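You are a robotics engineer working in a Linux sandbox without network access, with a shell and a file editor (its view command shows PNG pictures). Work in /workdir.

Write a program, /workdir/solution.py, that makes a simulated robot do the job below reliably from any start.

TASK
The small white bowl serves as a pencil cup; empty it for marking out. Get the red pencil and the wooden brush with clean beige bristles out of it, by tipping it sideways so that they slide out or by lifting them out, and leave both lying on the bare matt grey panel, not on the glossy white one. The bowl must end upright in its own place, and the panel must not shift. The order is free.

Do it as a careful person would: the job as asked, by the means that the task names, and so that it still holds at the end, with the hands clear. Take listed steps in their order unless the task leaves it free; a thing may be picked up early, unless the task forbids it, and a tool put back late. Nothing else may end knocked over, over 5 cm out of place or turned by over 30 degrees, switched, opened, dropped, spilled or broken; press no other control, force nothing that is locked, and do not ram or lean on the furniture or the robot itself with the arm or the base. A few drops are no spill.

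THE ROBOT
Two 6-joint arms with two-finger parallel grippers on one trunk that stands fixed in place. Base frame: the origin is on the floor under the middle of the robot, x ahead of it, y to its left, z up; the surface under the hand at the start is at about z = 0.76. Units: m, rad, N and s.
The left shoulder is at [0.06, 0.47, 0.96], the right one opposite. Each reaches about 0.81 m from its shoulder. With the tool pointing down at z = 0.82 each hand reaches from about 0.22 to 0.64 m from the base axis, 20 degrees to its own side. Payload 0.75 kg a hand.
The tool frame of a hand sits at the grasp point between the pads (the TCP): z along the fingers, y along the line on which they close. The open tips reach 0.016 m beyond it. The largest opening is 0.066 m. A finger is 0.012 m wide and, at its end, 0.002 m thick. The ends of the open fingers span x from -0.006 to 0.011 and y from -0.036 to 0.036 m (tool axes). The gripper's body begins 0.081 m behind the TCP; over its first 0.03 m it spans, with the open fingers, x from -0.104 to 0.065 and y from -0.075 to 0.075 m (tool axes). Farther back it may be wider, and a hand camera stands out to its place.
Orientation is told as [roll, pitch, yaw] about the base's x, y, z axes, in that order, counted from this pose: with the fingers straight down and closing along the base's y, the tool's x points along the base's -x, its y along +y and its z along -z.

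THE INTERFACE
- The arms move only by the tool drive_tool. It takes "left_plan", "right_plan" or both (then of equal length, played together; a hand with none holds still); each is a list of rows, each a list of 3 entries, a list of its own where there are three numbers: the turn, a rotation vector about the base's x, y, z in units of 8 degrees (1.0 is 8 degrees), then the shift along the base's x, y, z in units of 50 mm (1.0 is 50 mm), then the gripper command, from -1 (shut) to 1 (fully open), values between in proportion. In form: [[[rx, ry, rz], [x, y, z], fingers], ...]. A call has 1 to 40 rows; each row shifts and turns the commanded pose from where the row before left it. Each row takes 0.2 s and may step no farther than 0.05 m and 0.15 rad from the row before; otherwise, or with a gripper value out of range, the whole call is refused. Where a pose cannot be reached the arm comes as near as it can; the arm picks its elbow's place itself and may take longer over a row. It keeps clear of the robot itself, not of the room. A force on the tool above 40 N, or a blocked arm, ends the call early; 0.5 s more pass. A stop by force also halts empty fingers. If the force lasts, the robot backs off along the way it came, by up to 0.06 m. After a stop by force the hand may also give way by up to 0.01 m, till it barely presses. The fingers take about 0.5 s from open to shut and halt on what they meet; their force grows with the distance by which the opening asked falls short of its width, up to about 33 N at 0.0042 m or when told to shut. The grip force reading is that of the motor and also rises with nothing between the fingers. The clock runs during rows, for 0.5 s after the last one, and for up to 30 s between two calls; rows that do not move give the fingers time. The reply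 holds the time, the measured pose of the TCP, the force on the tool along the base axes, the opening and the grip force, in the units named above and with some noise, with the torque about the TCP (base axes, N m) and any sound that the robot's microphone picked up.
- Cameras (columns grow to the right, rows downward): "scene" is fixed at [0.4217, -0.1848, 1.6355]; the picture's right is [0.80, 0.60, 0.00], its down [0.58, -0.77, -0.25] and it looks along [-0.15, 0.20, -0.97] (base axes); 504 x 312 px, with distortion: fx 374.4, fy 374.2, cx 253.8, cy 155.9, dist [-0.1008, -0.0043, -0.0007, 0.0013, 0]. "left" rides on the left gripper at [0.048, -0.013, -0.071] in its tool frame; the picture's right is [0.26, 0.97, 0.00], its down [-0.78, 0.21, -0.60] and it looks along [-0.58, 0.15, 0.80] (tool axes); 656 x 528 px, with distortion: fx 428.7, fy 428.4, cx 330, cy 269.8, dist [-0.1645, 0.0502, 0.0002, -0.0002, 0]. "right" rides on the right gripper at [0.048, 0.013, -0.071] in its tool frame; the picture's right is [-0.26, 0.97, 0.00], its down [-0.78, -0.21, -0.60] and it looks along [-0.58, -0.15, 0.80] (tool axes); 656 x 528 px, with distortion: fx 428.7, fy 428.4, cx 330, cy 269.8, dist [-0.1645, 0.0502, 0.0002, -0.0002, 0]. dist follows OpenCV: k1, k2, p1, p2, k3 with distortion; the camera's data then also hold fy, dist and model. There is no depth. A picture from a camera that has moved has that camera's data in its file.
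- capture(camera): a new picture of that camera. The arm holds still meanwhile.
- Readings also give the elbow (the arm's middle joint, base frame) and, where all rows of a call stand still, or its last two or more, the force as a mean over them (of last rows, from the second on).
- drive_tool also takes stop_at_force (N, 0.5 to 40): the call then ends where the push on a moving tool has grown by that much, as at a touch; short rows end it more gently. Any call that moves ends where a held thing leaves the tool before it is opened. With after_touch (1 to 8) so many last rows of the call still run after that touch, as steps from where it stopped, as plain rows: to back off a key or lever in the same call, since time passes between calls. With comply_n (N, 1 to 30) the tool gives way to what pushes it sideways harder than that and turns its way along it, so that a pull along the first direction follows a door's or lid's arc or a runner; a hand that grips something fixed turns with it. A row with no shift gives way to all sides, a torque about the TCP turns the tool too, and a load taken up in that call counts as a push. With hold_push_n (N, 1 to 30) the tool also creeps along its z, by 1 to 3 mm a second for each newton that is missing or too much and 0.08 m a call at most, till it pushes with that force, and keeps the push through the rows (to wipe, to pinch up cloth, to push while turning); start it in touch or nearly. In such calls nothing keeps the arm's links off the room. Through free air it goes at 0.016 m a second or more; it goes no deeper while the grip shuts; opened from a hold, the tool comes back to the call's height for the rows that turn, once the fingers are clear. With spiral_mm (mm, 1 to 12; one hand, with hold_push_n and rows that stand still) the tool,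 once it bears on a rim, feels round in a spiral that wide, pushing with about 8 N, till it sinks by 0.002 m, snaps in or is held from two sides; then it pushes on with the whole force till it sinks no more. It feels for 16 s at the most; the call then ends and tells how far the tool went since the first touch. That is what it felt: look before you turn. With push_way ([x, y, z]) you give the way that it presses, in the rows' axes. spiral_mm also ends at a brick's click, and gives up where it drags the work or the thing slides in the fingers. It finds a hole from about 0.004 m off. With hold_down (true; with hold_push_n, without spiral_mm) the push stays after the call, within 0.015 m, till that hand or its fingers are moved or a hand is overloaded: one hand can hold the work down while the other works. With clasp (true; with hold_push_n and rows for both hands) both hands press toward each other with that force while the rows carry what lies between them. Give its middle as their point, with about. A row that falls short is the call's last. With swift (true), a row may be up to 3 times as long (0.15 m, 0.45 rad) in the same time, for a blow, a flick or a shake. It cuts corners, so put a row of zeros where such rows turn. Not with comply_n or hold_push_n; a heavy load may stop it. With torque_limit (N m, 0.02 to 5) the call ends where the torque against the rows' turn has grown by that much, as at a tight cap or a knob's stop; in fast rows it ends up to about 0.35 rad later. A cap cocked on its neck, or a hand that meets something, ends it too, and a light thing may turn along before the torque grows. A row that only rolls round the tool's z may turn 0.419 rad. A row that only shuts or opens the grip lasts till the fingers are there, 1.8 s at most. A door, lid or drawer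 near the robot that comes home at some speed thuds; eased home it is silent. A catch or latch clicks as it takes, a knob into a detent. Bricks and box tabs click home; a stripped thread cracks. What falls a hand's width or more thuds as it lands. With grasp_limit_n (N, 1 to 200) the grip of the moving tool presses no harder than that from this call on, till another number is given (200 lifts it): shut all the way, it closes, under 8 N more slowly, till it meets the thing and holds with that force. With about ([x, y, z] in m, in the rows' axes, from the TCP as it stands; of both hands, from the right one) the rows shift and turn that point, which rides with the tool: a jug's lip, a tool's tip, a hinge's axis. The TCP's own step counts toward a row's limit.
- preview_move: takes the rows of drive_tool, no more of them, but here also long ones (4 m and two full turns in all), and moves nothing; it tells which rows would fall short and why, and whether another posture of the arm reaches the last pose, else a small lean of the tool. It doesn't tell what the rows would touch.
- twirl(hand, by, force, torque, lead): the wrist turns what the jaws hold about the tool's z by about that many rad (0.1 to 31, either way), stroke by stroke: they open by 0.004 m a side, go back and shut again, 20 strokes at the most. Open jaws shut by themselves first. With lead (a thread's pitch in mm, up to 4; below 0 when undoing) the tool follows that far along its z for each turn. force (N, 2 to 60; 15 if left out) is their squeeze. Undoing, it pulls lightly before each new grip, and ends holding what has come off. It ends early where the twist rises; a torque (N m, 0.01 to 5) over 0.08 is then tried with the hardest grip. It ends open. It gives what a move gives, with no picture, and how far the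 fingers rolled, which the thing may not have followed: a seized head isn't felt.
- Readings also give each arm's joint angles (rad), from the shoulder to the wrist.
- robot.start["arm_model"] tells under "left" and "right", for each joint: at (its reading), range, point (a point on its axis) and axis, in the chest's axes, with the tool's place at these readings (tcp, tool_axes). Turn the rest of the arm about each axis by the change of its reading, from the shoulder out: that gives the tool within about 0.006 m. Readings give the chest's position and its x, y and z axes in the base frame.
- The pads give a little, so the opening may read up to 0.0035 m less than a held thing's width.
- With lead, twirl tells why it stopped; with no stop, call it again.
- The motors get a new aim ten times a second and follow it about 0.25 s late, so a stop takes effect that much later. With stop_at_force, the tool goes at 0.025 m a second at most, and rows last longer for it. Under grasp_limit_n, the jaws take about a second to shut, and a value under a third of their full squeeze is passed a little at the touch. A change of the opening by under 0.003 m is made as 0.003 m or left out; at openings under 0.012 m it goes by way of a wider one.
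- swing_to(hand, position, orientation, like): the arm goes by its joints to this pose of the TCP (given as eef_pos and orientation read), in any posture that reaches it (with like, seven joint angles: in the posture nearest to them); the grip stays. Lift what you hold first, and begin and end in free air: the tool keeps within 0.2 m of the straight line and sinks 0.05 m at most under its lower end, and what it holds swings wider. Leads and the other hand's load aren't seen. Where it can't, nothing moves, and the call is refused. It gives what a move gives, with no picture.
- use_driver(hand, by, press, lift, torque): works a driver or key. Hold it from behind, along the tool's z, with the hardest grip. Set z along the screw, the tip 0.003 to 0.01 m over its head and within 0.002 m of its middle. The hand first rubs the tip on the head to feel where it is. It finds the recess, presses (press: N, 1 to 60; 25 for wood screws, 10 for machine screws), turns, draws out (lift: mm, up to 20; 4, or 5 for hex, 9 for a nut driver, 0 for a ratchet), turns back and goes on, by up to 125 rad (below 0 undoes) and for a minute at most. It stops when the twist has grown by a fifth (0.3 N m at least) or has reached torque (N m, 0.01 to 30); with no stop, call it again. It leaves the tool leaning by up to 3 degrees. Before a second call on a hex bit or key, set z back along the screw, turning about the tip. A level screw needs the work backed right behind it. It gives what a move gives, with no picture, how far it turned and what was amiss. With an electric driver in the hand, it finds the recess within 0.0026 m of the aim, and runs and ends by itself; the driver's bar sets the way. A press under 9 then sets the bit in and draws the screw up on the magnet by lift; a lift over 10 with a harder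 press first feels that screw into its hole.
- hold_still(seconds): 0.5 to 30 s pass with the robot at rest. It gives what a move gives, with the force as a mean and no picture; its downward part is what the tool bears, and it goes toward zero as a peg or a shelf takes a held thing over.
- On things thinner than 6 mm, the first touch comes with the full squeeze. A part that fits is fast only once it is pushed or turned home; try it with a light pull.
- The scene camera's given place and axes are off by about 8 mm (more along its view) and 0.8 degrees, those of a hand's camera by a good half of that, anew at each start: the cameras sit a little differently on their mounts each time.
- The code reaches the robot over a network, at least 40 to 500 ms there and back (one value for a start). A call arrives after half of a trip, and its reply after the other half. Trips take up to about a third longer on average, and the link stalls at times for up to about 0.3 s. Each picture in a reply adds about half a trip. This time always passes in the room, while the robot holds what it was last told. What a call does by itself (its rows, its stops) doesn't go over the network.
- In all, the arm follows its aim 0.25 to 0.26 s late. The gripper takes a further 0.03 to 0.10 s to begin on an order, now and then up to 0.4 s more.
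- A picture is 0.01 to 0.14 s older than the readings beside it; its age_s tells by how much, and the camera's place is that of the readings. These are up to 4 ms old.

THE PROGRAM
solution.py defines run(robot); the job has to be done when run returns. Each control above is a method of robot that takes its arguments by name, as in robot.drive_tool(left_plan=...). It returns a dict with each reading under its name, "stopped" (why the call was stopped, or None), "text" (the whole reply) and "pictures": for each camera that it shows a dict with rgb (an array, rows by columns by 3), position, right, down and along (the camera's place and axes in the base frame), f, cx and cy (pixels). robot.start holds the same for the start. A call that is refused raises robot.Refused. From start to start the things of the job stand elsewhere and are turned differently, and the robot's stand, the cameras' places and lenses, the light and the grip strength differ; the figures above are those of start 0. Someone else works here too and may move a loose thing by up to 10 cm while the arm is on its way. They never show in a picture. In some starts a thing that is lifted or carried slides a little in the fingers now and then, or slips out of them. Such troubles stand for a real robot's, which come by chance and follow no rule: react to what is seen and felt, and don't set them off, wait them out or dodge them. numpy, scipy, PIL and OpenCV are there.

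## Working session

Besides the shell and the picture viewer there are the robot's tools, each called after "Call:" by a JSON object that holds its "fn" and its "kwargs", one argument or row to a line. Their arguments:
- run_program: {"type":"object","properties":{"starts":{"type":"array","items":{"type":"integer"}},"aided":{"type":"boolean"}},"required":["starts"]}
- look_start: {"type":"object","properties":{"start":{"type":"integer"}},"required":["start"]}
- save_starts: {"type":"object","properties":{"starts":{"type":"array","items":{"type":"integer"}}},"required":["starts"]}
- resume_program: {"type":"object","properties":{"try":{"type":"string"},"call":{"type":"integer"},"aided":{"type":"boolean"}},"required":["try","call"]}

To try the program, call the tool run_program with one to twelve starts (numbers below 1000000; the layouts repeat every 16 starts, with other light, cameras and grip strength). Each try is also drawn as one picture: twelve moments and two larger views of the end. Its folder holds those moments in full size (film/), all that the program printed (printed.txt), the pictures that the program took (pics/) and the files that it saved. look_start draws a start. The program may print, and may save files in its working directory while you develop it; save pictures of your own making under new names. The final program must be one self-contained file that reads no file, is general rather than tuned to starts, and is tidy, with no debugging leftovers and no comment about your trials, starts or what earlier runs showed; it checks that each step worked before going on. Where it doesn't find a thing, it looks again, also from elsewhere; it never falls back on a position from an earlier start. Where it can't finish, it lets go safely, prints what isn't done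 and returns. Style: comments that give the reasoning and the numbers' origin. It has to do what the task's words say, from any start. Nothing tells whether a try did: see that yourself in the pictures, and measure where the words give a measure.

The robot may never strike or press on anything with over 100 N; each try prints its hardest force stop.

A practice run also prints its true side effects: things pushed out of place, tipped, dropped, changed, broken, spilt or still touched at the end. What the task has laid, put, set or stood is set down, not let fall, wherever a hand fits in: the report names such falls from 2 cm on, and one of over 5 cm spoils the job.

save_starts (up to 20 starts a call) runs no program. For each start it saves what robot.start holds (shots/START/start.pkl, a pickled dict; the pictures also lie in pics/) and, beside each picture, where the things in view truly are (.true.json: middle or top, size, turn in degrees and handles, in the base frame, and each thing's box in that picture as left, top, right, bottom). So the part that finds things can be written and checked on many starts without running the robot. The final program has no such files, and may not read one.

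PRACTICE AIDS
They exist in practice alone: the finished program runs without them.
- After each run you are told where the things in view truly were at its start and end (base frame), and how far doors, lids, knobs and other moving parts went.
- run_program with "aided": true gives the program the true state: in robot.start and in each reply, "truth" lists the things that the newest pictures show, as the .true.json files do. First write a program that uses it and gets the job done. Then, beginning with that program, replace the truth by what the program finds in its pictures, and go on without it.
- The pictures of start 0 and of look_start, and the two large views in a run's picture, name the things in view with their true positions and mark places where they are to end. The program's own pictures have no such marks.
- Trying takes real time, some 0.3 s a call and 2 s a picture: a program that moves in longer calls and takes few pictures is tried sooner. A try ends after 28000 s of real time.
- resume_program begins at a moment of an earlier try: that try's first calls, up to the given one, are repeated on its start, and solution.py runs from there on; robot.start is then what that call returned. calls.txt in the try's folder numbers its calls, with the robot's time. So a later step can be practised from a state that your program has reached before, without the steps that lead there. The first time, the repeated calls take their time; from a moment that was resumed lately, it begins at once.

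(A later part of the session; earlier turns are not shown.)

```bash
cd /workdir; sed -n 420,840p solution.py
```

```text
        start = robot.start
        model, chest = start["arm_model"][side], np.array(start["chest position"])
        self.zero = np.array(model["at"])[JOINTS]
        self.limits = np.array(model["range"])[JOINTS]
        self.pivots = np.array(model["point"])[JOINTS] + chest
        self.hinges = unit(np.array(model["axis"])[JOINTS])
        self.zero_tcp = np.array(model["tcp"]) + chest
        self.zero_axes = Rotation.from_matrix(np.array(model["tool_axes"]).T).as_matrix()
        self.shoulder, elbow, wrist = self.pivots[[1, 2, 4]]
        self.links = np.linalg.norm([elbow - self.shoulder, wrist - elbow, self.zero_tcp - wrist], axis=1)
        # The elbow stays bent by 0.45 rad: a straighter arm no longer follows small steps.
        self.span = self.links[:2].sum() * np.cos(0.45 / 2)

        self.error, self.levelled = np.zeros(6), False
        self.opening = FULL_OPENING
        self.read(start)
        self.command = self.read_tcp, self.read_axes
        self.in_step = False  # is the robot's own command known exactly?
        self.sag, self.way = SAG, np.ones(6)

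        camera = Picture(start["pictures"][side])
        self.mount = (camera.place - self.read_tcp) @ self.read_axes
        self.mount_axes = self.read_axes.T @ camera.axes
        self.mount_shift = np.zeros(3)
        self.finger_mask = camera.hidden

    def read(self, reply):
        self.joints = np.array(reply[self.side + "_joint angles"])[JOINTS]
        self.read_tcp = np.array(reply[self.side + "_eef_pos"])
        self.read_axes = Rotation.from_euler("xyz", reply[self.side + "_orientation"]).as_matrix() @ FINGERS_DOWN
        self.grip_width = reply[self.side + "_grip_width"]

    @property
    def tcp(self):
        return self.read_tcp + self.error[:3]

    @property
    def axes(self):
        return turn(self.error[3:]) @ self.read_axes

    @property
    def holding(self):
        """Shut fingers read 4 mm or more on the pencil, and next to nothing when empty."""
        return self.opening == 0 and self.grip_width > 0.0025

    def forward(self, joints):
        """TCP, tool axes and Jacobian at these joint angles."""
        rotation, shift, hinges, pivots = np.eye(3), np.zeros(3), [], []
        for hinge, pivot, angle in zip(self.hinges, self.pivots, joints - self.zero):
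            hinges.append(rotation @ hinge)
            pivots.append(rotation @ pivot + shift)
            step = turn(hinge * angle)
            rotation, shift = rotation @ step, shift + rotation @ (pivot - step @ pivot)
        tcp = rotation @ self.zero_tcp + shift
        return tcp, rotation @ self.zero_axes, np.hstack([np.cross(hinges, tcp - pivots), hinges]).T

    def inverse(self, tcp, axes, joints):
        """Joint angles for a pose, in the posture of the given ones."""
        for _ in range(60):
            at, turned, jacobian = self.forward(joints)
            miss = np.r_[tcp - at, turn_vector(axes @ turned.T)]
            if np.abs(miss).max() < 2e-5:
                return joints
            step = np.linalg.solve(jacobian.T @ jacobian + 1e-5 * np.eye(6), jacobian.T @ miss)
            joints = np.clip(joints + step / max(1.0, np.abs(step).max() / 0.2), *self.limits.T)
        raise Setback(f"the {self.side} arm cannot reach {np.round(tcp, 2)}")

    def as_read(self, tcp, axes):
        return tcp - self.error[:3], turn(-self.error[3:]) @ axes

    def wrist(self, tcp, axes):
        """The wrist's place, from the shoulder, for one pose or many."""
        tcp, axes = self.as_read(tcp, axes)
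        return tcp - self.links[2] * axes[..., 2] - self.shoulder

    def twist(self, tcp, axes):
        """Splits a pose's turn into the fingers' lean from the vertical and the roll about them,
        counted from the arm's own direction, as the last joint counts it."""
        wrist = self.wrist(tcp, axes)
        x, z = axes[..., 0], axes[..., 2]
        upright_x = x - (z - UP) * (-x[..., 2:] / (1 - z[..., 2:]))
        roll = wrap(np.arctan2(-upright_x[..., 1], -upright_x[..., 0]) - np.arctan2(wrist[..., 1], wrist[..., 0]))
        return z[..., :2], roll

    def reaches(self, tcp, axes, spare=0.0):
        """Whether the arm takes these poses well: not stretched, folded or near a singular wrist."""
        wrist = self.wrist(tcp, axes)
        distance = np.linalg.norm(wrist, axis=-1)
        slope = np.arcsin(wrist[..., 2] / distance) - np.arccos(np.minimum(distance / self.links[:2].sum(), 1))
        forearm = unit(wrist * [1, 1, 0]) * np.cos(slope)[..., None] + UP * np.sin(slope)[..., None]
        bend = (forearm * axes[..., 2]).sum(axis=-1)
        return ((0.27 < distance) & (distance < self.span - spare) & (-0.4 < bend) & (bend < 0.88)
                & (np.abs(self.twist(tcp, axes)[1]) < 2.6))

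    def within_reach(self, tcp, axes):
        """The TCP, drawn level toward the shoulder as far as the arm's length demands."""
        wrist = self.wrist(tcp, axes)
        excess = np.linalg.norm(wrist[:2]) - np.sqrt(max(self.span ** 2 - wrist[2] ** 2, 0.0))
        return tcp - max(excess, 0.0) * unit(wrist * [1, 1, 0])

    def path(self, start, goal, pace):
        """Poses along a straight line. The hand turns the way round that its last joint allows."""
        (lean0, roll0), (lean1, roll1) = self.twist(*start), self.twist(*goal)
        yaw0, yaw1 = (roll + np.arctan2(*self.wrist(*pose)[1::-1]) for roll, pose in ((roll0, start), (roll1, goal)))
        angle = abs(yaw1 - yaw0) + np.linalg.norm(lean1 - lean0)
        count = int(max(np.linalg.norm(goal[0] - start[0]) / pace, angle / (5 * pace))) + 1
        for share in np.arange(1, count + 1) / count:
            lean = lean0 + share * (lean1 - lean0)
            tilt = turn(np.array([lean[1], -lean[0], 0.0]) / np.sinc(np.arcsin(np.linalg.norm(lean)) / np.pi))
            yaw = yaw0 + share * (yaw1 - yaw0)
            yield start[0] + share * (goal[0] - start[0]), tilt @ turn(yaw * UP) @ FINGERS_DOWN

    def move(self, *poses, pace=0.022, fine=False):
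        """Goes through the poses, by `pace` per row, with each joint's sag and friction added to the
        command. A fine move is a short one, for which the sag just measured still holds."""
        rows, joints, before = [], self.joints, self.joints
        sag, way, command = self.sag if fine else SAG, self.way, self.command
        for start, goal in zip(((self.tcp, self.axes),) + poses, poses):
            for pose in self.path(start, goal, pace):
                stations = [joints, self.inverse(*self.as_read(*pose), joints)]
                joints = stations[1]
                turning = np.abs(joints - before) > 0.003  # less is within the encoders' steps
                shoulder, way = way[1], np.where(turning, np.sign(joints - before), way)
                before = np.where(turning, joints, before)
                # The shoulder takes up its slack in a row of its own, or the other joints would run ahead.
                for station in stations[int(way[1] == shoulder):]:
                    aim = self.forward(station - sag + way * FRICTION)[:2]
                    rows += self.rows(command, aim)
                    command = aim
        self.drive(rows + 2 * fine * self.rows(command, command))
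        self.command, self.way, self.sag = command, way, sag + self.joints - joints

    def approach(self, tcp, axes, direction, stops):
        """Comes down to a pose along a direction, halting at these distances before it. Each leg makes
        up for what the last one left over. The shoulder does not reverse, as that would spoil it;
        the hand rather leans a trifle: a degree counts as a millimetre."""
        weights = np.array([1.0, 1.0, 1.0, 0.06, 0.06, 0.06])
        for distance in stops:
            goal, goal_axes = self.as_read(tcp - distance * direction, axes)
            joints = self.joints
            for _ in range(3):
                at, turned, jacobian = self.forward(joints)
                miss = np.r_[goal - at, turn_vector(goal_axes @ turned.T)] + jacobian @ (joints - self.joints)
                joints = self.joints + lsq_linear(np.vstack([jacobian * weights[:, None], 0.005 * np.eye(6)]),
                                                  np.r_[miss * weights, np.zeros(6)], ([-1, 0, -1, -1, -1, -1], 1)).x
            at, turned, _ = self.forward(joints)
            self.move((at + self.error[:3], turn(self.error[3:]) @ turned), pace=0.008, fine=True)

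    def rows(self, start, goal):
        rotation, shift = turn_vector(goal[1] @ start[1].T), goal[0] - start[0]
        count = int(max(np.linalg.norm(rotation) / 0.145, np.linalg.norm(shift) / 0.048)) + 1
        return [[(rotation / count / np.radians(8)).tolist(), (shift / count / 0.05).tolist(),
                 2 * self.opening / FULL_OPENING - 1]] * count

    def drive(self, rows):
        for first in range(0, len(rows), 40):
            reply = self.robot.drive_tool(**{self.side + "_plan": rows[first:first + 40]})
            self.read(reply)
            if reply["stopped"]:
                # A stop leaves the command about where the hand is.
                self.command, self.in_step = (self.read_tcp, self.read_axes), False
                self.sag = self.way * FRICTION
                raise Setback(f"the {self.side} arm stopped: {reply['stopped']}")

    def grip(self, opening):
        self.opening = opening
        self.drive(self.rows(self.command, self.command))

    def park(self):
        """Ahead of its own shoulder and high up, the hand is clear of the work and of the scene camera's
        view. Rows only add to a command that is not told; a swing to the same place makes it known."""
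        place = self.shoulder + [0.25, 0.0, 0.04]
        if np.linalg.norm(self.read_tcp - place) > 0.04 or self.opening < FULL_OPENING:
            self.opening = FULL_OPENING
            self.move((place + self.error[:3], turn(self.error[3:]) @ FINGERS_DOWN), pace=0.03)
        if not self.in_step:
            reply = self.robot.swing_to(hand=self.side, position=place.tolist(), orientation=[0.0, 0.0, 0.0],
                                        like=np.insert(self.joints, 2, 0.0).tolist())
            self.read(reply)
            self.command, self.in_step = (place, FINGERS_DOWN), not reply["stopped"]

    def rise(self, height):
        if self.tcp[2] < height:
            self.move((self.within_reach(np.r_[self.tcp[:2], height], self.axes), self.axes))

    def sink_and_open(self):
        """Lets go of a thing without a plan: straight down, till it touches or is just over the panel's height.
        Friction alone changes the force reading by 15 N or more as the arm sets off, hence the high stop."""
        low = np.r_[self.command[0][:2], PANEL_Z + TIP_REACH + 0.015], self.command[1]
        reply = self.robot.drive_tool(**{self.side + "_plan": self.rows(self.command, low)}, stop_at_force=25)
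        self.read(reply)
        self.command, self.in_step = (self.read_tcp, self.read_axes), False
        self.grip(self.grip_width + 0.01)

    def look(self):
        """A picture from the wide open hand, with the best estimate of the camera's true pose."""
        picture = Picture(self.robot.capture(camera=self.side)["pictures"][self.side])
        self.read_axes = picture.axes @ self.mount_axes.T
        self.read_tcp = picture.place - self.read_axes @ self.mount
        # Only the fingers are dark in every picture; shadows and dark things behind them drop out.
        self.finger_mask = self.finger_mask & picture.hidden
        picture.hidden &= ndimage.binary_dilation(self.finger_mask, iterations=8)
        self.align_camera(picture)
        picture.tcp = self.tcp
        picture.place = self.tcp + self.axes @ (self.mount + self.mount_shift)
        picture.axes = self.axes @ self.mount_axes
        return picture

    def align_camera(self, picture):
        """The camera sits up to a centimetre off its given place. The two fingertips' corners are
        known points of the hand, so their pixels tell by how much."""
        corners = np.array([[TIP_HALF_WIDTH, side * FULL_OPENING / 2, TIP_REACH] for side in (-1, 1)])

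        def pixels(points, shift=0.0):
            return picture.project(self.read_tcp + (points - shift) @ self.read_axes.T)

        rows, columns = np.nonzero(ndimage.binary_opening(self.finger_mask, iterations=2))
        dark, seen = np.c_[columns, rows], []
        for corner in corners:
            expected = pixels(corner)
            outward = unit(pixels(corner + [0.001, -0.001 * np.sign(corner[1]), 0.0]) - expected)
            near = dark[np.linalg.norm(dark - expected, axis=1) < 90]
            if len(near) < 100:
                return
            seen.append(near[np.argsort(near @ outward)[-3:]].mean(axis=0) + 1.5 * outward)
        fit = least_squares(lambda shift: (pixels(corners, shift) - seen).ravel(), np.zeros(3), x_scale=0.01)
        if np.abs(fit.fun).max() < 5 and np.linalg.norm(fit.x) < 0.025:
            self.mount_shift = fit.x


# ---------------------------------------------------------------------------- measuring

def shifted_rays(picture, rays, error):
    """A hand camera's place and rays if the hand lay off by `error` (shift, turn about the TCP)."""
    rotation = turn(error[3:])
    return picture.tcp + error[:3] + rotation @ (picture.place - picture.tcp), rays @ rotation.T


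def measure_panel(arm, picture, guess):
    """Fits the panel to its edges in a hand's picture, or returns None. As the panel is level and its
    size known, the edges also tell the hand's true height and lean, which go into arm.error."""
    found = find_panel(picture, guess)
    if found is None:
        return None
    # The unknowns' likely sizes: the panel's shift and yaw, then the hand's height and lean.
    # Readings are off by millimetres and degrees at first, and then drift a little with posture.
    sizes = np.r_[0.01, 0.01, 0.06, [0.002, 0.012, 0.012] if arm.levelled else [0.006, 0.06, 0.06]]

    def unpack(x):
        return Panel(found.middle + [x[0], x[1], 0.0], found.yaw + x[2]), np.r_[0.0, 0.0, x[3:], 0.0]

    def misses(x, rays):
        panel, error = unpack(x)
        place, rays = shifted_rays(picture, rays, error)
        ranges = (PANEL_Z - place[2]) / rays[:, 2]
        return panel.margin(place + rays * ranges[:, None]) / ranges * picture.lens[0, 0]

    x, rays = np.zeros(6), panel_edge_rays(picture, found, 0.014)
    if len(rays) < 20:
        return None
    for pixels in (10.0, 3.0, 1.0):
        # Edge points far off the outline (a thing lying across it, a shadow) lose their weight.
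        x = least_squares(lambda x: np.r_[0.7 * np.arcsinh(misses(x, rays) / pixels), x / sizes], x, x_scale=0.01).x
    if (np.abs(misses(x, rays)) < 2).sum() < max(20, 0.5 * len(rays)):
        return None
    panel, error = unpack(x)
    arm.error[2] += error[2]
    arm.error[3:] = turn_vector(turn(error[3:]) @ turn(arm.error[3:]))
    return panel


def measure_stick(seen, guess):
    """Fits a stick to its sightings from several places of one hand. Depth comes from the parallax
    and from the paint's known length. The result holds for the hand as it stood at the last one.
    Returns the stick and the misfit, which is large if it has moved between the pictures."""
    kind, pictures = guess.kind, [sighting.picture for sighting in seen]
    yaw, rise = np.arctan2(guess.axis[1], guess.axis[0]), np.arcsin(guess.axis[2])
    rays = [unit(sighting.ends - sighting.picture.place) for sighting in seen]
    # The unknowns count in their likely sizes: the stick's shift, yaw and rise, the arm's yaw, and the
    # drift of the hand's error up to the next picture. That error of some 0.05 rad turns with the hand.
    sizes = [[0.03, 0.03, 0.02, 0.2, 0.3, 0.05]]
    for this, then in zip(pictures, pictures[1:]):
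        way, angle = np.linalg.norm(then.tcp - this.tcp), np.linalg.norm(turn_vector(this.axes.T @ then.axes))
        sizes.append(np.repeat([0.0003 + 0.008 * way + 0.005 * angle, 0.001 + 0.03 * way + 0.03 * angle], 3))

    def unpack(x):
        (*shift, swing, tilt, arm_yaw), *drifts = x.reshape(-1, 6) * sizes
        errors = np.cumsum([np.zeros(6)] + drifts[::-1], axis=0)[::-1]
        errors[:, :3] += np.cross(arm_yaw * UP, [picture.tcp - pictures[-1].tcp for picture in pictures])
        return Stick(kind, guess.middle + shift, heading(yaw + swing, rise + tilt)), errors

    def misses(x):
        (stick, errors), result = unpack(x), [x]
        for sighting, pair, error in zip(seen, rays, errors):
            place, pair = shifted_rays(sighting.picture, pair, error)
            gap = place - stick.middle
            for ray, whole, paint, outward in zip(pair, sighting.whole, kind.paint, (-1, 1)):
                cosine = ray @ stick.axis
                sine = np.sqrt(1 - cosine ** 2)
                beyond = (gap @ stick.axis - cosine * (gap @ ray)) / sine - paint * sine
                # Seen aslant, the paint's far end shows by its upper edge, and the handle's butt by its lower.
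                edge = 1.0 if outward * cosine > 0 else -0.5 if kind is BRUSH and outward > 0 else 0.0
                beyond -= 0.5 * kind.thickness * cosine * edge
                # The centre line is seen to 0.4 mm; an end to 2 mm, but now and then it is far off.
                beside = gap @ np.cross(ray, stick.axis) / sine
                result.append([beside / 0.0004, whole * 1.5 * np.arcsinh(beyond / 0.002)])
        return np.concatenate(result)

    fit = least_squares(misses, np.zeros(6 * len(seen)))
    return unpack(fit.x)[0], np.sqrt(2 * fit.cost)


# ---------------------------------------------------------------------------- planning

BITE = 0.0085    # the stick's axis lies this far above the fingertips: a sure hold, and little to fall
PLAY = 0.005     # between each finger and the stick, on the way in and out
CARRY_Z = 0.865  # a level stick clears the rim and one that still leans on it (0.845)


@dataclass(frozen=True)
class Bench:
    """What is known of the things; sticks maps each kind that was found to its place."""
    picture: Picture
    panel: Panel
    bowl: np.ndarray
    sticks: dict

    def floor(self, point):
        return PANEL_Z if self.panel.margin(point) > -0.005 else TABLE_Z

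    def others(self, kind):
        return [stick for stick in self.sticks.values() if stick.kind is not kind]

    def aligned(self, panel):
        """The same bench as a camera has it that sees the panel there."""
        shift, picture = panel.middle - self.panel.middle, copy(self.picture)
        picture.place = picture.place + shift
        sticks = {kind: stick.shifted(shift) for kind, stick in self.sticks.items()}
        return Bench(picture, panel, self.bowl + shift, sticks)


@dataclass(frozen=True)
class Hold:
    """How a hand holds a stick: the stick in the tool's axes."""
    arm: Arm
    stick: Stick

    @property
    def opening(self):
        return self.stick.kind.width(-self.stick.middle @ self.stick.axis) + 2 * PLAY

    def pose(self, middle, axis):
        """The hand's pose that has the stick at this place; for one place or many."""
        own = self.stick.axis
        side = np.array([0.0, np.sign(own[0]), 0.0])
        axes = axes_along(axis) @ np.array([own, side, np.cross(own, side)])
        return middle - axes @ self.stick.middle, axes

    def placed(self, tcp, axes):
        """Where the stick is with the hand in this pose."""
        return Stick(self.stick.kind, tcp + axes @ self.stick.middle, axes @ self.stick.axis)


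def gripper_points(opening):
    """Points on the fingers, which taper to their tips, and on the underside of the gripper's body."""
    fingers = [(x * (TIP_HALF_WIDTH + 0.15 * d), side * (opening / 2 + outer * (0.002 + 0.41 * d)), TIP_REACH - d)
               for d in (0, 0.004, 0.008, 0.013, 0.02, 0.03, 0.045, 0.06)
               for x, side, outer in product((-1, 0, 1), (-1, 1), (0, 1))]
    body = [(x, y, -0.078) for x in np.linspace(-0.104, 0.065, 9) for y in np.linspace(-0.075, 0.075, 7)
            if abs(x) < 0.045 or abs(y) < 0.03]
    return np.array(fingers), np.array(body)


def bowl_distance(points, bowl):
    wall = np.array([np.interp(np.linspace(0, 4, 41), range(5), part) for part in BOWL_WALL]).T
    section = np.stack([np.linalg.norm((points - bowl)[..., :2], axis=-1), points[..., 2] - TABLE_Z], axis=-1)
    return cKDTree(wall).query(section)[0] - 0.003  # the wall's half thickness


def stick_distance(points, stick):
    place = np.clip((points - stick.middle) @ stick.axis, -stick.kind.length / 2, stick.kind.length / 2)
    return np.linalg.norm(points - stick.at(place), axis=-1) - stick.kind.width(place) / 2


def clearance(hold, tcp, axes, bench, opening=None, wedging=False):
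    """The room that the hand has to spare in a pose; negative if it is too tight. When it is
    wedging, a finger may push the other stick aside, which just gives way, but never the bowl."""
    fingers, body = (tcp + points @ axes.T for points in gripper_points(opening or hold.opening))
    room = [bowl_distance(fingers, bench.bowl).min() - 0.004, bowl_distance(body, bench.bowl).min() - 0.012,
            body[:, 2].min() - PANEL_Z - 0.02]
    for other in bench.others(hold.stick.kind):
        room += [stick_distance(body, other).min() - 0.012] + [stick_distance(fingers, other).min()] * (not wedging)
    return min(room)


def gap_beside(hold, tcp, axes, other):
    """The gap between the two sticks where a finger passes, and the side (the tool's y) that it is on."""
    places = np.linspace(-0.5, 0.5, 60) * other.kind.length
    x, y, z = ((other.at(places) - tcp) @ axes).T
    gaps = np.abs(y) - other.kind.width(places) / 2 - (hold.opening / 2 - PLAY)
    gaps[(np.abs(x) > TIP_HALF_WIDTH + 0.008) | (z > TIP_REACH + other.kind.thickness)] = np.inf
    return gaps.min(), np.sign(y[gaps.argmin()])


def lies_under(stick, other):
    apart = other.line(50)[:, None] - stick.line(50)
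    return ((np.linalg.norm(apart[..., :2], axis=-1) < 0.008) & (apart[..., 2] > 0.004)).any()


def strain(arm, tcp, axes):
    """A cost for working in these poses: the hand had better be upright and untwisted, the arm not stretched."""
    lean = np.arccos(np.minimum(-axes[..., 2, 2], 1.0))
    stretch = ramp(np.linalg.norm(arm.wrist(tcp, axes), axis=-1), arm.span - 0.03, arm.span)
    raised = tcp + UP * np.maximum(CARRY_Z - tcp[..., 2:], 0.03)
    usable = arm.reaches(tcp, axes) & arm.reaches(raised, axes) & (lean < 0.66)
    return np.where(usable, (lean / 0.6) ** 2 + 0.4 * stretch + 0.06 * arm.twist(tcp, axes)[1] ** 2, np.inf)


def lies_flat(stick):
    return stick.middle[2] < PANEL_Z + 0.015 and abs(stick.axis[2]) < 0.15
```

```bash
cd /workdir; sed -n 840,1242p solution.py
```

```text
def lies_on(stick, panel):
    """Wholly on the panel, to within the 3 mm that a survey can tell."""
    return lies_flat(stick) and panel.margin(stick.line()).min() > -0.003


def grasps(arm, stick, bench):
    """All ways in which the arm can take the stick, each with its cost."""
    kind, flat, others = stick.kind, lies_flat(stick), bench.others(stick.kind)
    covered = any(lies_under(stick, other) for other in others)  # lifting it would fling the other off
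    bite = kind.thickness / 2 + 0.0015 if flat else BITE  # the tips just bear on the top under it
    for place, way, lean in product(np.arange(-0.060, 0.076, 0.005), (-1, 1), np.radians(np.arange(-35, 36, 5))):
        axis = np.array([way * np.cos(lean), 0.0, -way * np.sin(lean)])
        hold = Hold(arm, Stick(kind, (TIP_REACH - bite) * UP - place * axis, axis))
        tcp, axes = hold.pose(stick.middle, stick.axis)
        # Off a flat top a leaning finger would get only one corner beside the stick.
        cost = strain(arm, tcp, axes) + (place / 0.06) ** 2 + (lean / (0.2 if flat else 0.8)) ** 2
        if not np.isfinite(cost) or (flat and abs(lean) > 0.36):
            continue
        # The ends are a last resort, and so is the brush's flat ferrule, which rolls it onto its edge.
        cost += 5.0 * (not max(kind.paint[0] + 0.015, -0.031) < place < 0.056)
        # At the panel's edge a single fingertip would bear on it, and drag it along as it shuts.
        cost += 3.0 * (flat and abs(bench.panel.margin(stick.at(place))) < hold.opening / 2 + 0.008)
        gap, side = min((gap_beside(hold, tcp, axes, other) for other in others), default=(np.inf, 0))
        # Where the two lie close, as after a slip, the fingertip aims at the middle of the gap.
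        aside = side * np.clip(PLAY + 0.001 - gap / 2, 0, PLAY - 0.001)
        hold = replace(hold, stick=hold.stick.shifted([0.0, aside, 0.0]))
        room = clearance(hold, *hold.pose(stick.middle, stick.axis), bench, wedging=True)
        if room > 0 and gap > -0.005:
            yield float(cost + 2.0 * ramp(room, 0.005, 0.0) + 5.0 * ramp(gap, 0.011, -0.005) + 4.0 * covered), hold


def panel_spots(kind, bench, arm):
    """Places (middles, axes, costs) where the stick lies wholly on the panel and there is room for
    both. A slant of some 25 degrees leaves the most margin, as they are nearly as long as the panel."""
    panel = bench.panel
    across, along, slant, way = np.array(list(product(
        np.arange(-0.048, 0.049, 0.004), (-0.008, 0.0, 0.008), np.radians(np.arange(-40, 41, 5)), (0, np.pi)))).T
    middles = panel.world(np.c_[across, along]) + UP * kind.thickness / 2
    yaws = panel.yaw + np.pi / 2 + slant + way
    axes = heading(yaws, 0 * yaws).T
    lines = middles[:, None] + axes[:, None] * (np.linspace(-0.5, 0.5, 9) * kind.length)[:, None]
    margin = panel.margin(lines).min(axis=1) - 0.004  # less the half width of its ends
    others = bench.others(kind)
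    gaps, costs = [stick_distance(lines, other).min(axis=1) - kind.width(0.08) / 2 for other in others], 0.0
    if not any(lies_on(other, panel) for other in others):
        # The other one is still to come, and can take the mirrored place; 0.014 is the two half widths.
        gaps.append(2 * np.abs(np.cross(middles - panel.middle, axes)[:, 2]) - 0.014)
        # The first takes the far side if it can, which leaves the easier side to the second.
        costs = 0.8 * ((middles - panel.middle) @ (arm.shoulder - panel.middle) > 0)
    gap = np.min(gaps, axis=0)
    costs = costs + 2.0 * ramp(margin, 0.012, 0.0) + 1.5 * ramp(gap, 0.030, 0.012)
    usable = (margin > 0.001) & (gap > 0.014)
    return middles[usable], axes[usable], costs[usable]


def mat_spots(kind, bench, taker):
    """Places on the bare mat, well away from all that the survey showed, from which the taking
    arm can pick the stick up again."""
    picture, points = bench.picture, grid(TABLE_Z)
    mat = (picture.greyness() < 0.5) & (np.maximum(picture.warm, picture.yellow) < 0.2) & (picture.light > -0.65)
    bare = ndimage.binary_closing(picture.sample(mat, points, 0.0) > 0.5, iterations=2)
    bare &= bench.panel.margin(points) < 0
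    bare &= np.linalg.norm((points - bench.bowl)[..., :2], axis=-1) > BOWL_RADIUS
    free = ndimage.distance_transform_edt(bare) * CELL
    x, y, yaws = np.array(list(product(
        np.arange(0.24, 0.62, 0.015), np.arange(-0.30, 0.31, 0.015), np.radians(np.arange(0, 360, 15))))).T
    middles, axes = np.c_[x, y, 0 * x + TABLE_Z + kind.thickness / 2], heading(yaws, 0 * yaws).T
    lines = middles[:, None] + axes[:, None] * (np.linspace(-0.5, 0.5, 7) * kind.length)[:, None]
    cells = np.moveaxis((lines - points[0, 0])[..., :2] / CELL, -1, 0)
    room = ndimage.map_coordinates(free, cells, order=0).min(axis=1)
    # The survey may be off by 25 mm against the hand.
    usable = room > 0.032
    middles, axes, costs = middles[usable], axes[usable], 2.0 * ramp(room[usable], 0.06, 0.03)
    tcps = middles + 0.015 * unit(middles - taker.shoulder)  # with some reach to spare
    takes = [strain(taker, tcps, axes_along(way * axes) @ turn([0, lean, 0])) + (lean / 0.2) ** 2
             for way, lean in product((-1, 1), (-0.25, -0.12, 0.0))]
    costs = costs + np.min(takes, axis=0)
    best = np.argsort(costs)[:min(1500, np.isfinite(costs).sum())]
    return middles[best], axes[best], costs[best]


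def best_spot(hold, spots, bench):
    """The cost of the best of the spots for a stick held this way, and the stick as it would lie."""
    middles, axes, costs = spots
    if len(costs):
        tcps, turns = hold.pose(middles, axes)
        costs = costs + strain(hold.arm, tcps, turns)
        for i in np.argsort(costs)[:25]:
            if np.isfinite(costs[i]) and clearance(hold, tcps[i], turns[i], bench) > 0:
                return costs[i], Stick(hold.stick.kind, middles[i], axes[i])
    return np.inf, None


@dataclass(frozen=True)
class Plan:
    cost: float
    hold: Hold
    spot: Stick
    final: bool  # on the panel, rather than on the mat for the other hand


def repeats(hold, failed):
    """A cost for a hold that is like those that have failed, so that the next try goes another way."""
    alike = [other.stick for other in failed if other.arm is hold.arm and other.stick.kind is hold.stick.kind]
    return sum(0.6 + 0.9 * (np.linalg.norm(other.line(2) - hold.stick.line(2)) < 0.025) for other in alike)


def plan_move(stick, bench, arm, arms, failed):
    """The best way to bring a stick to the panel with this arm, or None. Neither arm reaches both the
    bowl and the panel everywhere; then one lays it on the mat, and the other, if nearer, goes on."""
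    options = [(cost + repeats(hold, failed), hold) for cost, hold in grasps(arm, stick, bench)]
    options.sort(key=lambda option: option[0])
    taker = next(other for other in arms if other is not arm)
    mine, theirs = (np.linalg.norm(bench.panel.middle - each.shoulder) for each in (arm, taker))
    best = Plan(np.inf, None, None, False)
    for final, extra in ((True, 0.0), (False, 2.5)):
        if not options or options[0][0] + extra >= best.cost or (not final and mine < theirs):
            break
        spots = panel_spots(stick.kind, bench, arm) if final else mat_spots(stick.kind, bench, taker)
        for cost, hold in options:
            if cost + extra >= best.cost:
                break
            spot_cost, spot = best_spot(hold, spots, bench)
            if cost + extra + spot_cost < best.cost:
                best = Plan(cost + extra + spot_cost, hold, spot, final)
    return best if best.hold else None


# ---------------------------------------------------------------------------- the job

ROUNDS = 14  # two moves do the job; the rest are for hand-overs, slips and things that were moved


def viewpoint(arm, target, yaw, distance, aside=0.0):
    """A pose, as upright and as near this yaw as the arm allows, from which its camera sees the
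    target midway between the fingertips, or that far aside."""
    sight = unit(TIP_REACH * UP - arm.mount)
    outward = unit((target - arm.shoulder) * [1, 1, 0])
    options = product(np.radians(np.arange(-180, 180, 15)), np.radians(np.arange(-20, 41, 5)))
    for swing, lean in sorted(options, key=lambda option: abs(option[0]) + 2 * abs(option[1])):
        axes = turn(lean * np.cross(outward, UP)) @ turn((yaw + swing) * UP) @ FINGERS_DOWN
        tcp = target - axes @ (arm.mount + distance * sight + [0.0, aside, 0.0])
        back = -axes @ sight
        tcp = tcp + back * max(CARRY_Z + 0.015 - tcp[2], 0.0) / back[2]  # the tips stay over all things
        if arm.reaches(tcp, axes, spare=0.005):
            return tcp, axes
    raise Setback(f"the {arm.side} hand cannot look at {np.round(target, 2)}")


def yaw_of(hold, stick):
    """The hand's yaw when it holds the stick at this place."""
    axes = hold.pose(stick.middle, stick.axis)[1]
    return np.arctan2(-axes[0, 1], axes[1, 1])


def inspect_panel(arm, bench, yaw):
    """Measures the panel with this hand, which also tells how the hand truly stands."""
    panel = bench.panel
    for _ in range(1 if arm.levelled else 2):
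        arm.move(viewpoint(arm, panel.middle, yaw, 0.29))
        panel = measure_panel(arm, arm.look(), panel)
        if panel is None:
            raise Setback("the hand does not see the panel where it was")
        arm.levelled = True
    return bench.aligned(panel)


def inspect_sticks(arm, bench, kind, yaw):
    """Measures the stick and what is near it. The first picture centres it between the fingers;
    two more, 6 cm apart, give its height. Returns the bench and each stick's sightings."""
    sticks, bowls = dict(bench.sticks), []
    seen = {each: [] for each, stick in sticks.items() if stick_distance(stick.line(), sticks[kind]).min() < 0.06}
    for distance, aside in ((0.24, 0.0), (0.20, -0.03), (0.20, 0.03)):
        arm.move(viewpoint(arm, sticks[kind].middle, yaw, distance, aside))
        picture = arm.look()
        for each in seen:
            sighting = sight_stick(picture, sticks[each])
            if sighting:
                seen[each].append(sighting)
                sticks[each], _ = measure_stick(seen[each], bench.sticks[each])
            elif each is kind:
                raise Setback(f"the hand does not see the {kind.name} where it was")
        bowls.append(find_bowl(picture, bench.bowl))
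    bowls = [bowl for bowl in bowls if bowl is not None]
    return replace(bench, sticks=sticks, bowl=np.mean(bowls, axis=0) if bowls else bench.bowl), seen


def close_in(hold, bench, seen):
    """Measures the stick twice more with the hand turned as it will grip, since the hand's error
    changes by up to a centimetre with its posture. Ends straight before the grasp."""
    arm, stick = hold.arm, bench.sticks[hold.stick.kind]
    tcp, axes = hold.pose(stick.middle, stick.axis)
    offsets = np.array([[0.0, 0.025 * np.sign(arm.mount[1]), -0.075], [0.0, 0.0, -0.035]])
    # The fingers stay wide open for these looks, so beside the bowl they are taken from farther back.
    while min(clearance(hold, tcp + axes @ offset, axes, bench, FULL_OPENING) for offset in offsets) < 0.002:
        offsets[:, 2] -= 0.01
    for offset in offsets:
        tcp, axes = hold.pose(stick.middle, stick.axis)
        arm.move((arm.within_reach(tcp + axes @ offset, axes), axes), pace=0.015)
        sighting = sight_stick(arm.look(), stick)
        if sighting is None:
            raise Setback(f"the {stick.kind.name} is no longer under the hand")
        seen = seen + [sighting]
        stick, misfit = measure_stick(seen, bench.sticks[stick.kind])
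        if misfit > 10:  # it counts in standard errors, and is about 3 for a stick at rest
            raise Setback(f"the {stick.kind.name} has moved")
    return stick


def ease_off(arm, aim):
    """A hand that has stopped short of its aim bears on the panel, and its fingers would drag that along
    as they open or shut. The least step upward that the shoulder follows takes the load off."""
    if arm.tcp[2] > aim[2] + 0.0012:
        arm.move((arm.tcp + 0.0025 * UP, arm.axes), fine=True)


def take(hold, stick, panel):
    """Grips the stick, and returns the hold as it turned out."""
    arm = hold.arm
    tcp, axes = hold.pose(stick.middle, stick.axis)
    arm.grip(hold.opening)
    arm.approach(tcp, axes, axes[:, 2], (0.02, 0.006, 0.0))
    if lies_flat(stick) and panel.margin(tcp) > -hold.opening / 2:
        ease_off(arm, tcp)
    arm.grip(0.0)
    if not arm.holding:
        raise Setback(f"the fingers missed the {stick.kind.name}")
    if arm.grip_width > stick.kind.gripped + 0.003:
        arm.grip(arm.grip_width + PLAY)
        raise Setback(f"the fingers caught more than the {stick.kind.name}")
    middle = (stick.middle - arm.tcp) @ arm.axes * [1, 0, 1]  # the fingers have centred it
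    return replace(hold, stick=Stick(stick.kind, middle, unit(stick.axis @ arm.axes * [1, 0, 1])))


def carry(hold, spot):
    """Up till the stick is out of the bowl, then level and over to above the spot."""
    arm = hold.arm
    stick = hold.placed(arm.tcp, arm.axes)
    lift = UP * max(RIM_Z + 0.015 - stick.line(2)[:, 2].min(), 0.0)
    lift += 0.025 * stick.axis[2] * stick.axis  # its lower end draws back from the bowl's wall
    arm.move((arm.within_reach(arm.tcp + lift, arm.axes), arm.axes), pace=0.012, fine=True)
    poses = [hold.pose(np.r_[place.middle[:2], CARRY_Z], unit(place.axis * [1, 1, 0])) for place in (stick, spot)]
    arm.move(*[(arm.within_reach(tcp, axes), axes) for tcp, axes in poses], pace=0.018)
    if not arm.holding:
        raise Setback(f"the {stick.kind.name} has slipped out")


def lay(hold, spot, floor):
    """Sets the stick down. The fingertips stay 4 mm over the floor, or they might drag the panel."""
    arm = hold.arm
    tcp, axes = hold.pose(spot.middle, spot.axis)
    tips = tcp + gripper_points(0.01)[0] @ axes.T
    tcp = tcp + UP * max(floor + 0.004 - tips[:, 2].min(), 0.0)
    arm.move((arm.within_reach(tcp + 0.03 * UP, axes), axes), pace=0.015)
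    arm.approach(tcp, axes, -UP, (0.015, 0.005, 0.0))
    if not arm.holding:
        raise Setback(f"the {spot.kind.name} has slipped out")
    ease_off(arm, tcp)
    arm.grip(hold.opening)
    arm.move((arm.within_reach(arm.tcp - 0.03 * axes[:, 2], axes), axes), pace=0.01, fine=True)


class Job:
    """Surveys the bench and moves one stick at a time, till both are seen lying on the panel."""

    def __init__(self, robot):
        self.robot = robot
        self.troubles = (Setback, robot.Refused, ValueError)  # the last is a fit that breaks down
        self.arms = [Arm(robot, side) for side in ("left", "right")]
        self.pending = list(KINDS)
        self.scene_shift = np.zeros(3)
        self.laid = {}     # what a hand has set down on the panel, and where; not what fell there
        self.taken = None  # the last hold, and the place that its stick came from
        self.failed = []   # the planned holds that came to nothing

    def park(self):
        for arm in self.arms:
            arm.rise(CARRY_Z + 0.04)
        for arm in self.arms:
            arm.park()

    def overviews(self, likely):
        """The scene camera's picture and then, for as long as more are wanted, the hands' from above:
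        first of the likely places, which the caller fills in as it finds them, then of the whole bench."""
        self.park()
        picture = Picture(self.robot.capture(camera="scene")["pictures"]["scene"])
        picture.place += self.scene_shift
        yield picture
        for arm in self.arms:
            side = np.sign(arm.shoulder[1])
            for x, y in [place[:2] for place in likely] + [(0.50, 0.20 * side), (0.32, 0.22 * side), (0.32, 0.0)]:
                with suppress(Setback):
                    arm.move(viewpoint(arm, np.array([x, y, TABLE_Z]), 0.0, 0.36))
                    yield arm.look()
            arm.park()

    def survey(self):
        """Finds the bowl, the panel and the sticks, as far as any camera shows them."""
        first, bowl, panel, sticks, likely = None, None, None, {}, []
        for picture in self.overviews(likely):
            first, seen = first or picture, find_panel(picture)
            panel = panel or seen
            if seen and np.linalg.norm(panel.middle - seen.middle) < 0.06:
                picture.place += panel.middle - seen.middle  # brings the cameras to agree
            bowl = find_bowl(picture) if bowl is None else bowl
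            if bowl is not None and panel:
                likely[:] = bowl, panel.middle
                sticks = {kind: stick for kind in KINDS
                          if (stick := sticks.get(kind) or find_stick(picture, kind, bowl, panel))}
            if len(sticks) == len(KINDS):
                break
        self.park()
        if not likely:
            raise Setback("the bowl or the grey panel is not in sight")
        return Bench(first, panel, bowl, sticks)

    def take_stock(self):
        """Surveys the bench. A stick is done if it was set down by hand and is now seen
        on the panel, and not across the other."""
        bench = self.survey()
        done = [kind for kind, stick in bench.sticks.items()
                if kind in self.laid and lies_on(stick, bench.panel)
                and all(stick_distance(stick.line(50), other).min() > 0 for other in bench.others(kind))]
        self.pending = [kind for kind in KINDS if kind not in done]
        return bench

    def choose(self, bench, kinds, arms):
        """The best next move of one of these kinds with one of these arms."""
        plans = [plan_move(bench.sticks[kind], bench, arm, self.arms, self.failed)
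                 for kind, arm in product(kinds, arms)]
        if not any(plans):
            raise Setback("what is left is out of sight, out of reach or has no room for the fingers")
        return min(filter(None, plans), key=lambda plan: plan.cost)

    def move_one(self, survey, kinds):
        """Plans a move from the survey, plans it anew from the hand's own measurements, and makes it."""
        plan = self.choose(survey, kinds, self.arms)
        kind, arm = plan.hold.stick.kind, plan.hold.arm
        try:
            bench = inspect_panel(arm, survey, yaw_of(plan.hold, plan.spot))
            # Later plans profit from what the hand tells of the scene camera's error, which is under 4 cm.
            self.scene_shift = np.clip(self.scene_shift + bench.panel.middle - survey.panel.middle, -0.04, 0.04)
            bench, seen = inspect_sticks(arm, bench, kind, yaw_of(plan.hold, bench.sticks[kind]))
            measured = [each for each in kinds if len(seen.get(each, ())) == len(seen[kind])]
            plan = self.choose(bench, measured, [arm])
            self.follow(plan, bench, seen[plan.hold.stick.kind])
        except self.troubles:
            self.failed.append(plan.hold)
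            raise

    def follow(self, plan, bench, seen):
        """Takes the stick, carries it and sets it down; each step raises a Setback if it fails."""
        stick = close_in(plan.hold, bench, seen)
        self.laid.pop(stick.kind, None)
        hold = take(plan.hold, stick, bench.panel)
        self.taken = hold, stick
        carry(hold, plan.spot)
        lay(hold, plan.spot, bench.floor(plan.spot.middle))
        if plan.final:
            self.laid[stick.kind] = plan.spot

    def let_go(self):
        """Puts back what a hand still holds after a setback, or failing that lowers it where it is."""
        for arm in self.arms:
            if arm.holding and self.taken:
                hold, origin = self.taken
                with suppress(*self.troubles):
                    carry(hold, origin)
                    lay(hold, origin.shifted(0.004 * UP), TABLE_Z)
            if arm.holding:
                arm.sink_and_open()
        self.taken = None

    def round(self):
        """Surveys the bench, and moves one stick if any is left."""
        survey = self.take_stock()
        # One that was laid and is now covered cannot be taken, but it is still in the way.
        bench = replace(survey, sticks={**self.laid, **survey.sticks})
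        # One that is done is moved again only if it leaves no room for the other.
        crowded = any(not len(panel_spots(kind, bench, self.arms[0])[0]) for kind in self.pending)
        if self.pending:
            self.move_one(bench, [kind for kind in survey.sticks if kind in self.pending or crowded])

    def run(self):
        for _ in range(ROUNDS):
            try:
                self.let_go()
                self.round()
            except self.troubles as trouble:
                print("Setback:", trouble)
            if not self.pending:
                print("The pencil and the brush lie on the grey panel.")
                return
        with suppress(*self.troubles):
            self.let_go()
            self.take_stock()
        print("Not seen lying on the grey panel:", ", ".join(kind.name for kind in self.pending) or "nothing")


def run(robot):
    Job(robot).run()
```

View /workdir/runs/021_start56/film.png

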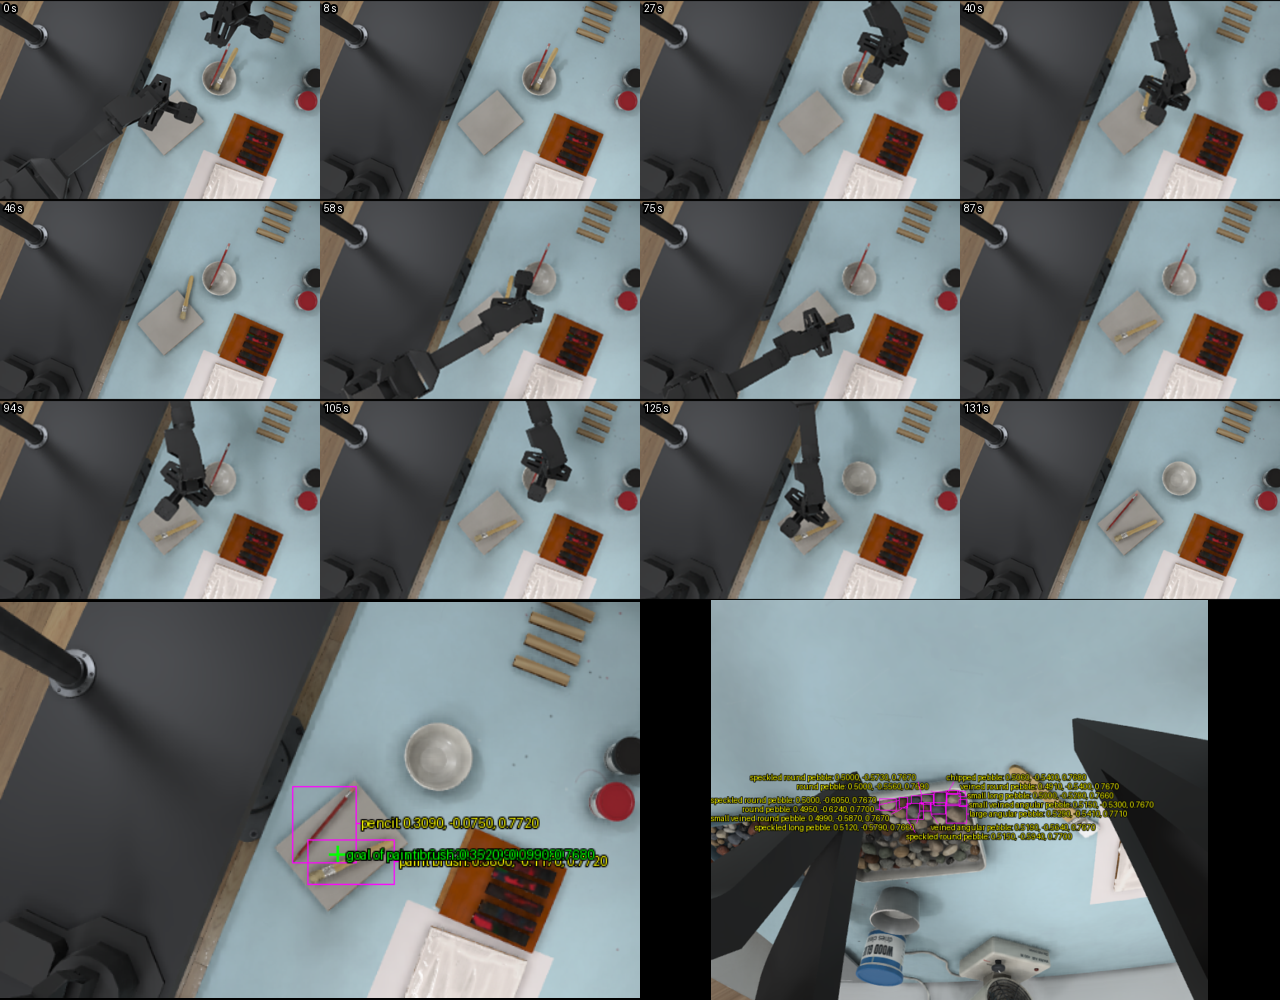

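View /workdir/runs/021_start64/film.png

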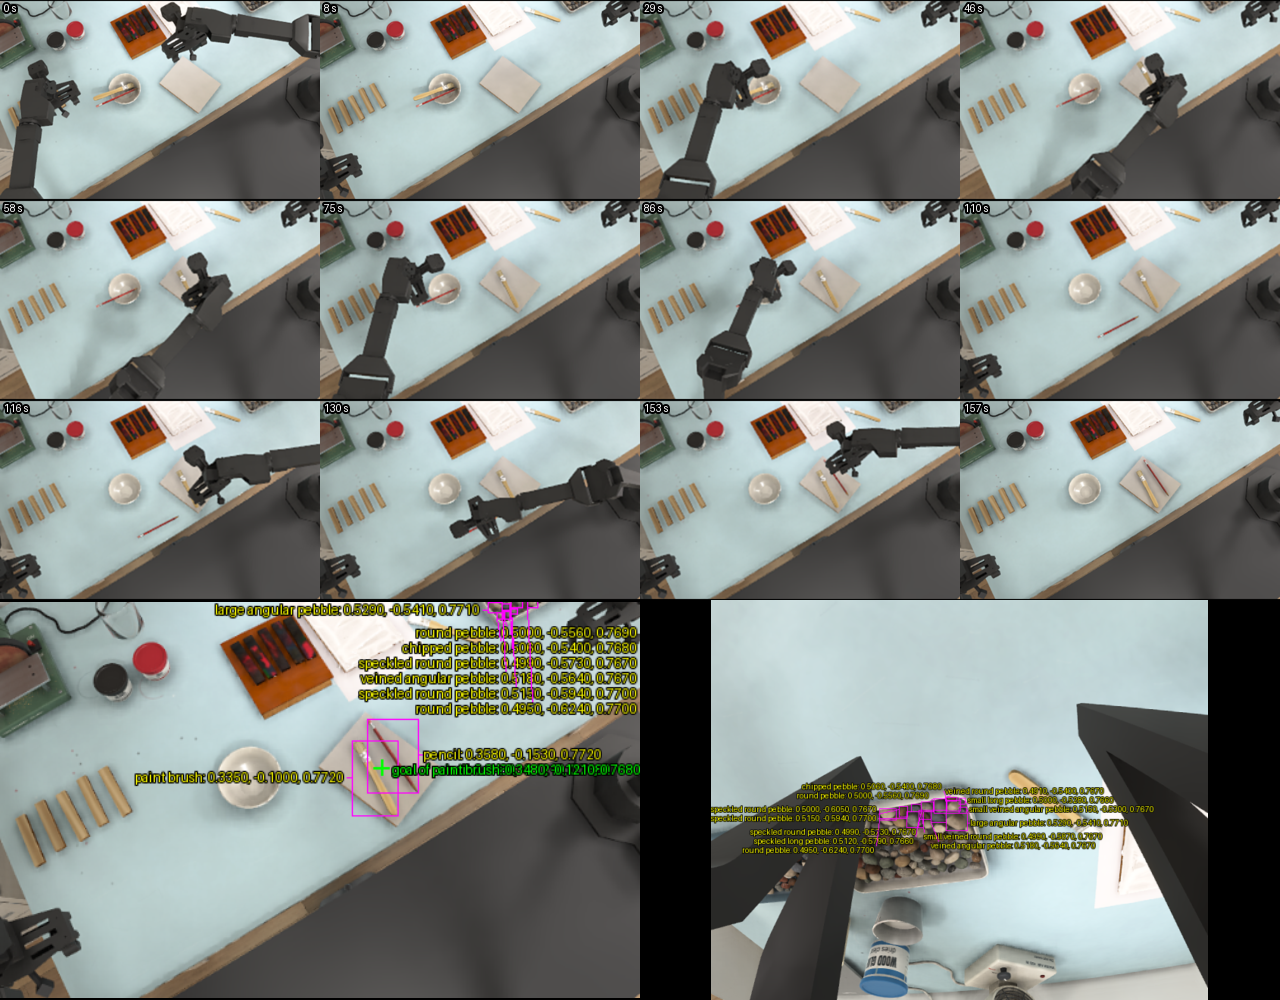

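```bash
cd /workdir; ls runs/021_start56/film runs/021_start56/pics | head -70; cat runs/021_start56/printed.txt; tail -5 runs/021_start56/calls.txt; ls dev; cat runs/021_start56/pics/$(ls runs/021_start56/pics | grep scene | grep json | head -1)
```

```text
runs/021_start56/film:
00_0s.png
01_8s.png
02_27s.png
03_40s.png
04_46s.png
05_58s.png
06_75s.png
07_87s.png
08_94s.png
09_105s.png
10_125s.png
11_131s.png

runs/021_start56/pics:
000_left.json
000_left.png
000_right.json
000_right.png
000_scene.json
000_scene.png
006_scene.json
006_scene.png
009_left.json
009_left.png
011_left.json
011_left.png
013_left.json
013_left.png
016_left.json
016_left.png
018_left.json
018_left.png
020_left.json
020_left.png
023_left.json
023_left.png
037_scene.json
037_scene.png
040_right.json
040_right.png
042_right.json
042_right.png
044_right.json
044_right.png
046_right.json
046_right.png
049_right.json
049_right.png
051_right.json
051_right.png
053_right.json
053_right.png
074_scene.json
074_scene.png
077_left.json
077_left.png
079_left.json
079_left.png
081_left.json
081_left.png
084_left.json
084_left.png
086_left.json
086_left.png
088_left.json
088_left.png
108_scene.json
108_scene.png
Setback: the left arm stopped: stopped in row 18 (left hand): the held thing left the tool; the commanded pose is now the measured one
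The pencil and the brush lie on the grey panel.
84 123.4 s drive_tool
85 125.2 s drive_tool
86 126.8 s drive_tool
87 131.2 s drive_tool
88 131.3 s capture
an1.py
an2.py
an3.py
an4.py
an5.py
an6.py
an7.py
an8.py
an9.py
arm0.py
build.sh
ev.py
exp1.py
exp2.py
fault.py
fbuild.sh
final.sh
final_v1.py
kin0.py
mont.py
nt.sh
spy.py
t_col.py
t_dbg.py
t_fit.py
t_marks.py
t_mask.py
t_pan.py
t_plan.py
t_rel.py
t_scene.py
t_sight.py
t_size.py
t_track.py
t_view.py
{"position": [0.3175, -0.0795, 1.666], "right": [0.9281, 0.3723, 0.0], "down": [0.3713, -0.9256, -0.0732], "along": [-0.0272, 0.0679, -0.9973], "f": 392.0, "cx": 253.8, "cy": 155.9, "fy": 391.8, "dist": [-0.1008, -0.0043, -0.0007, 0.0013, 0], "model": "radial", "age_s": 0.043}
```

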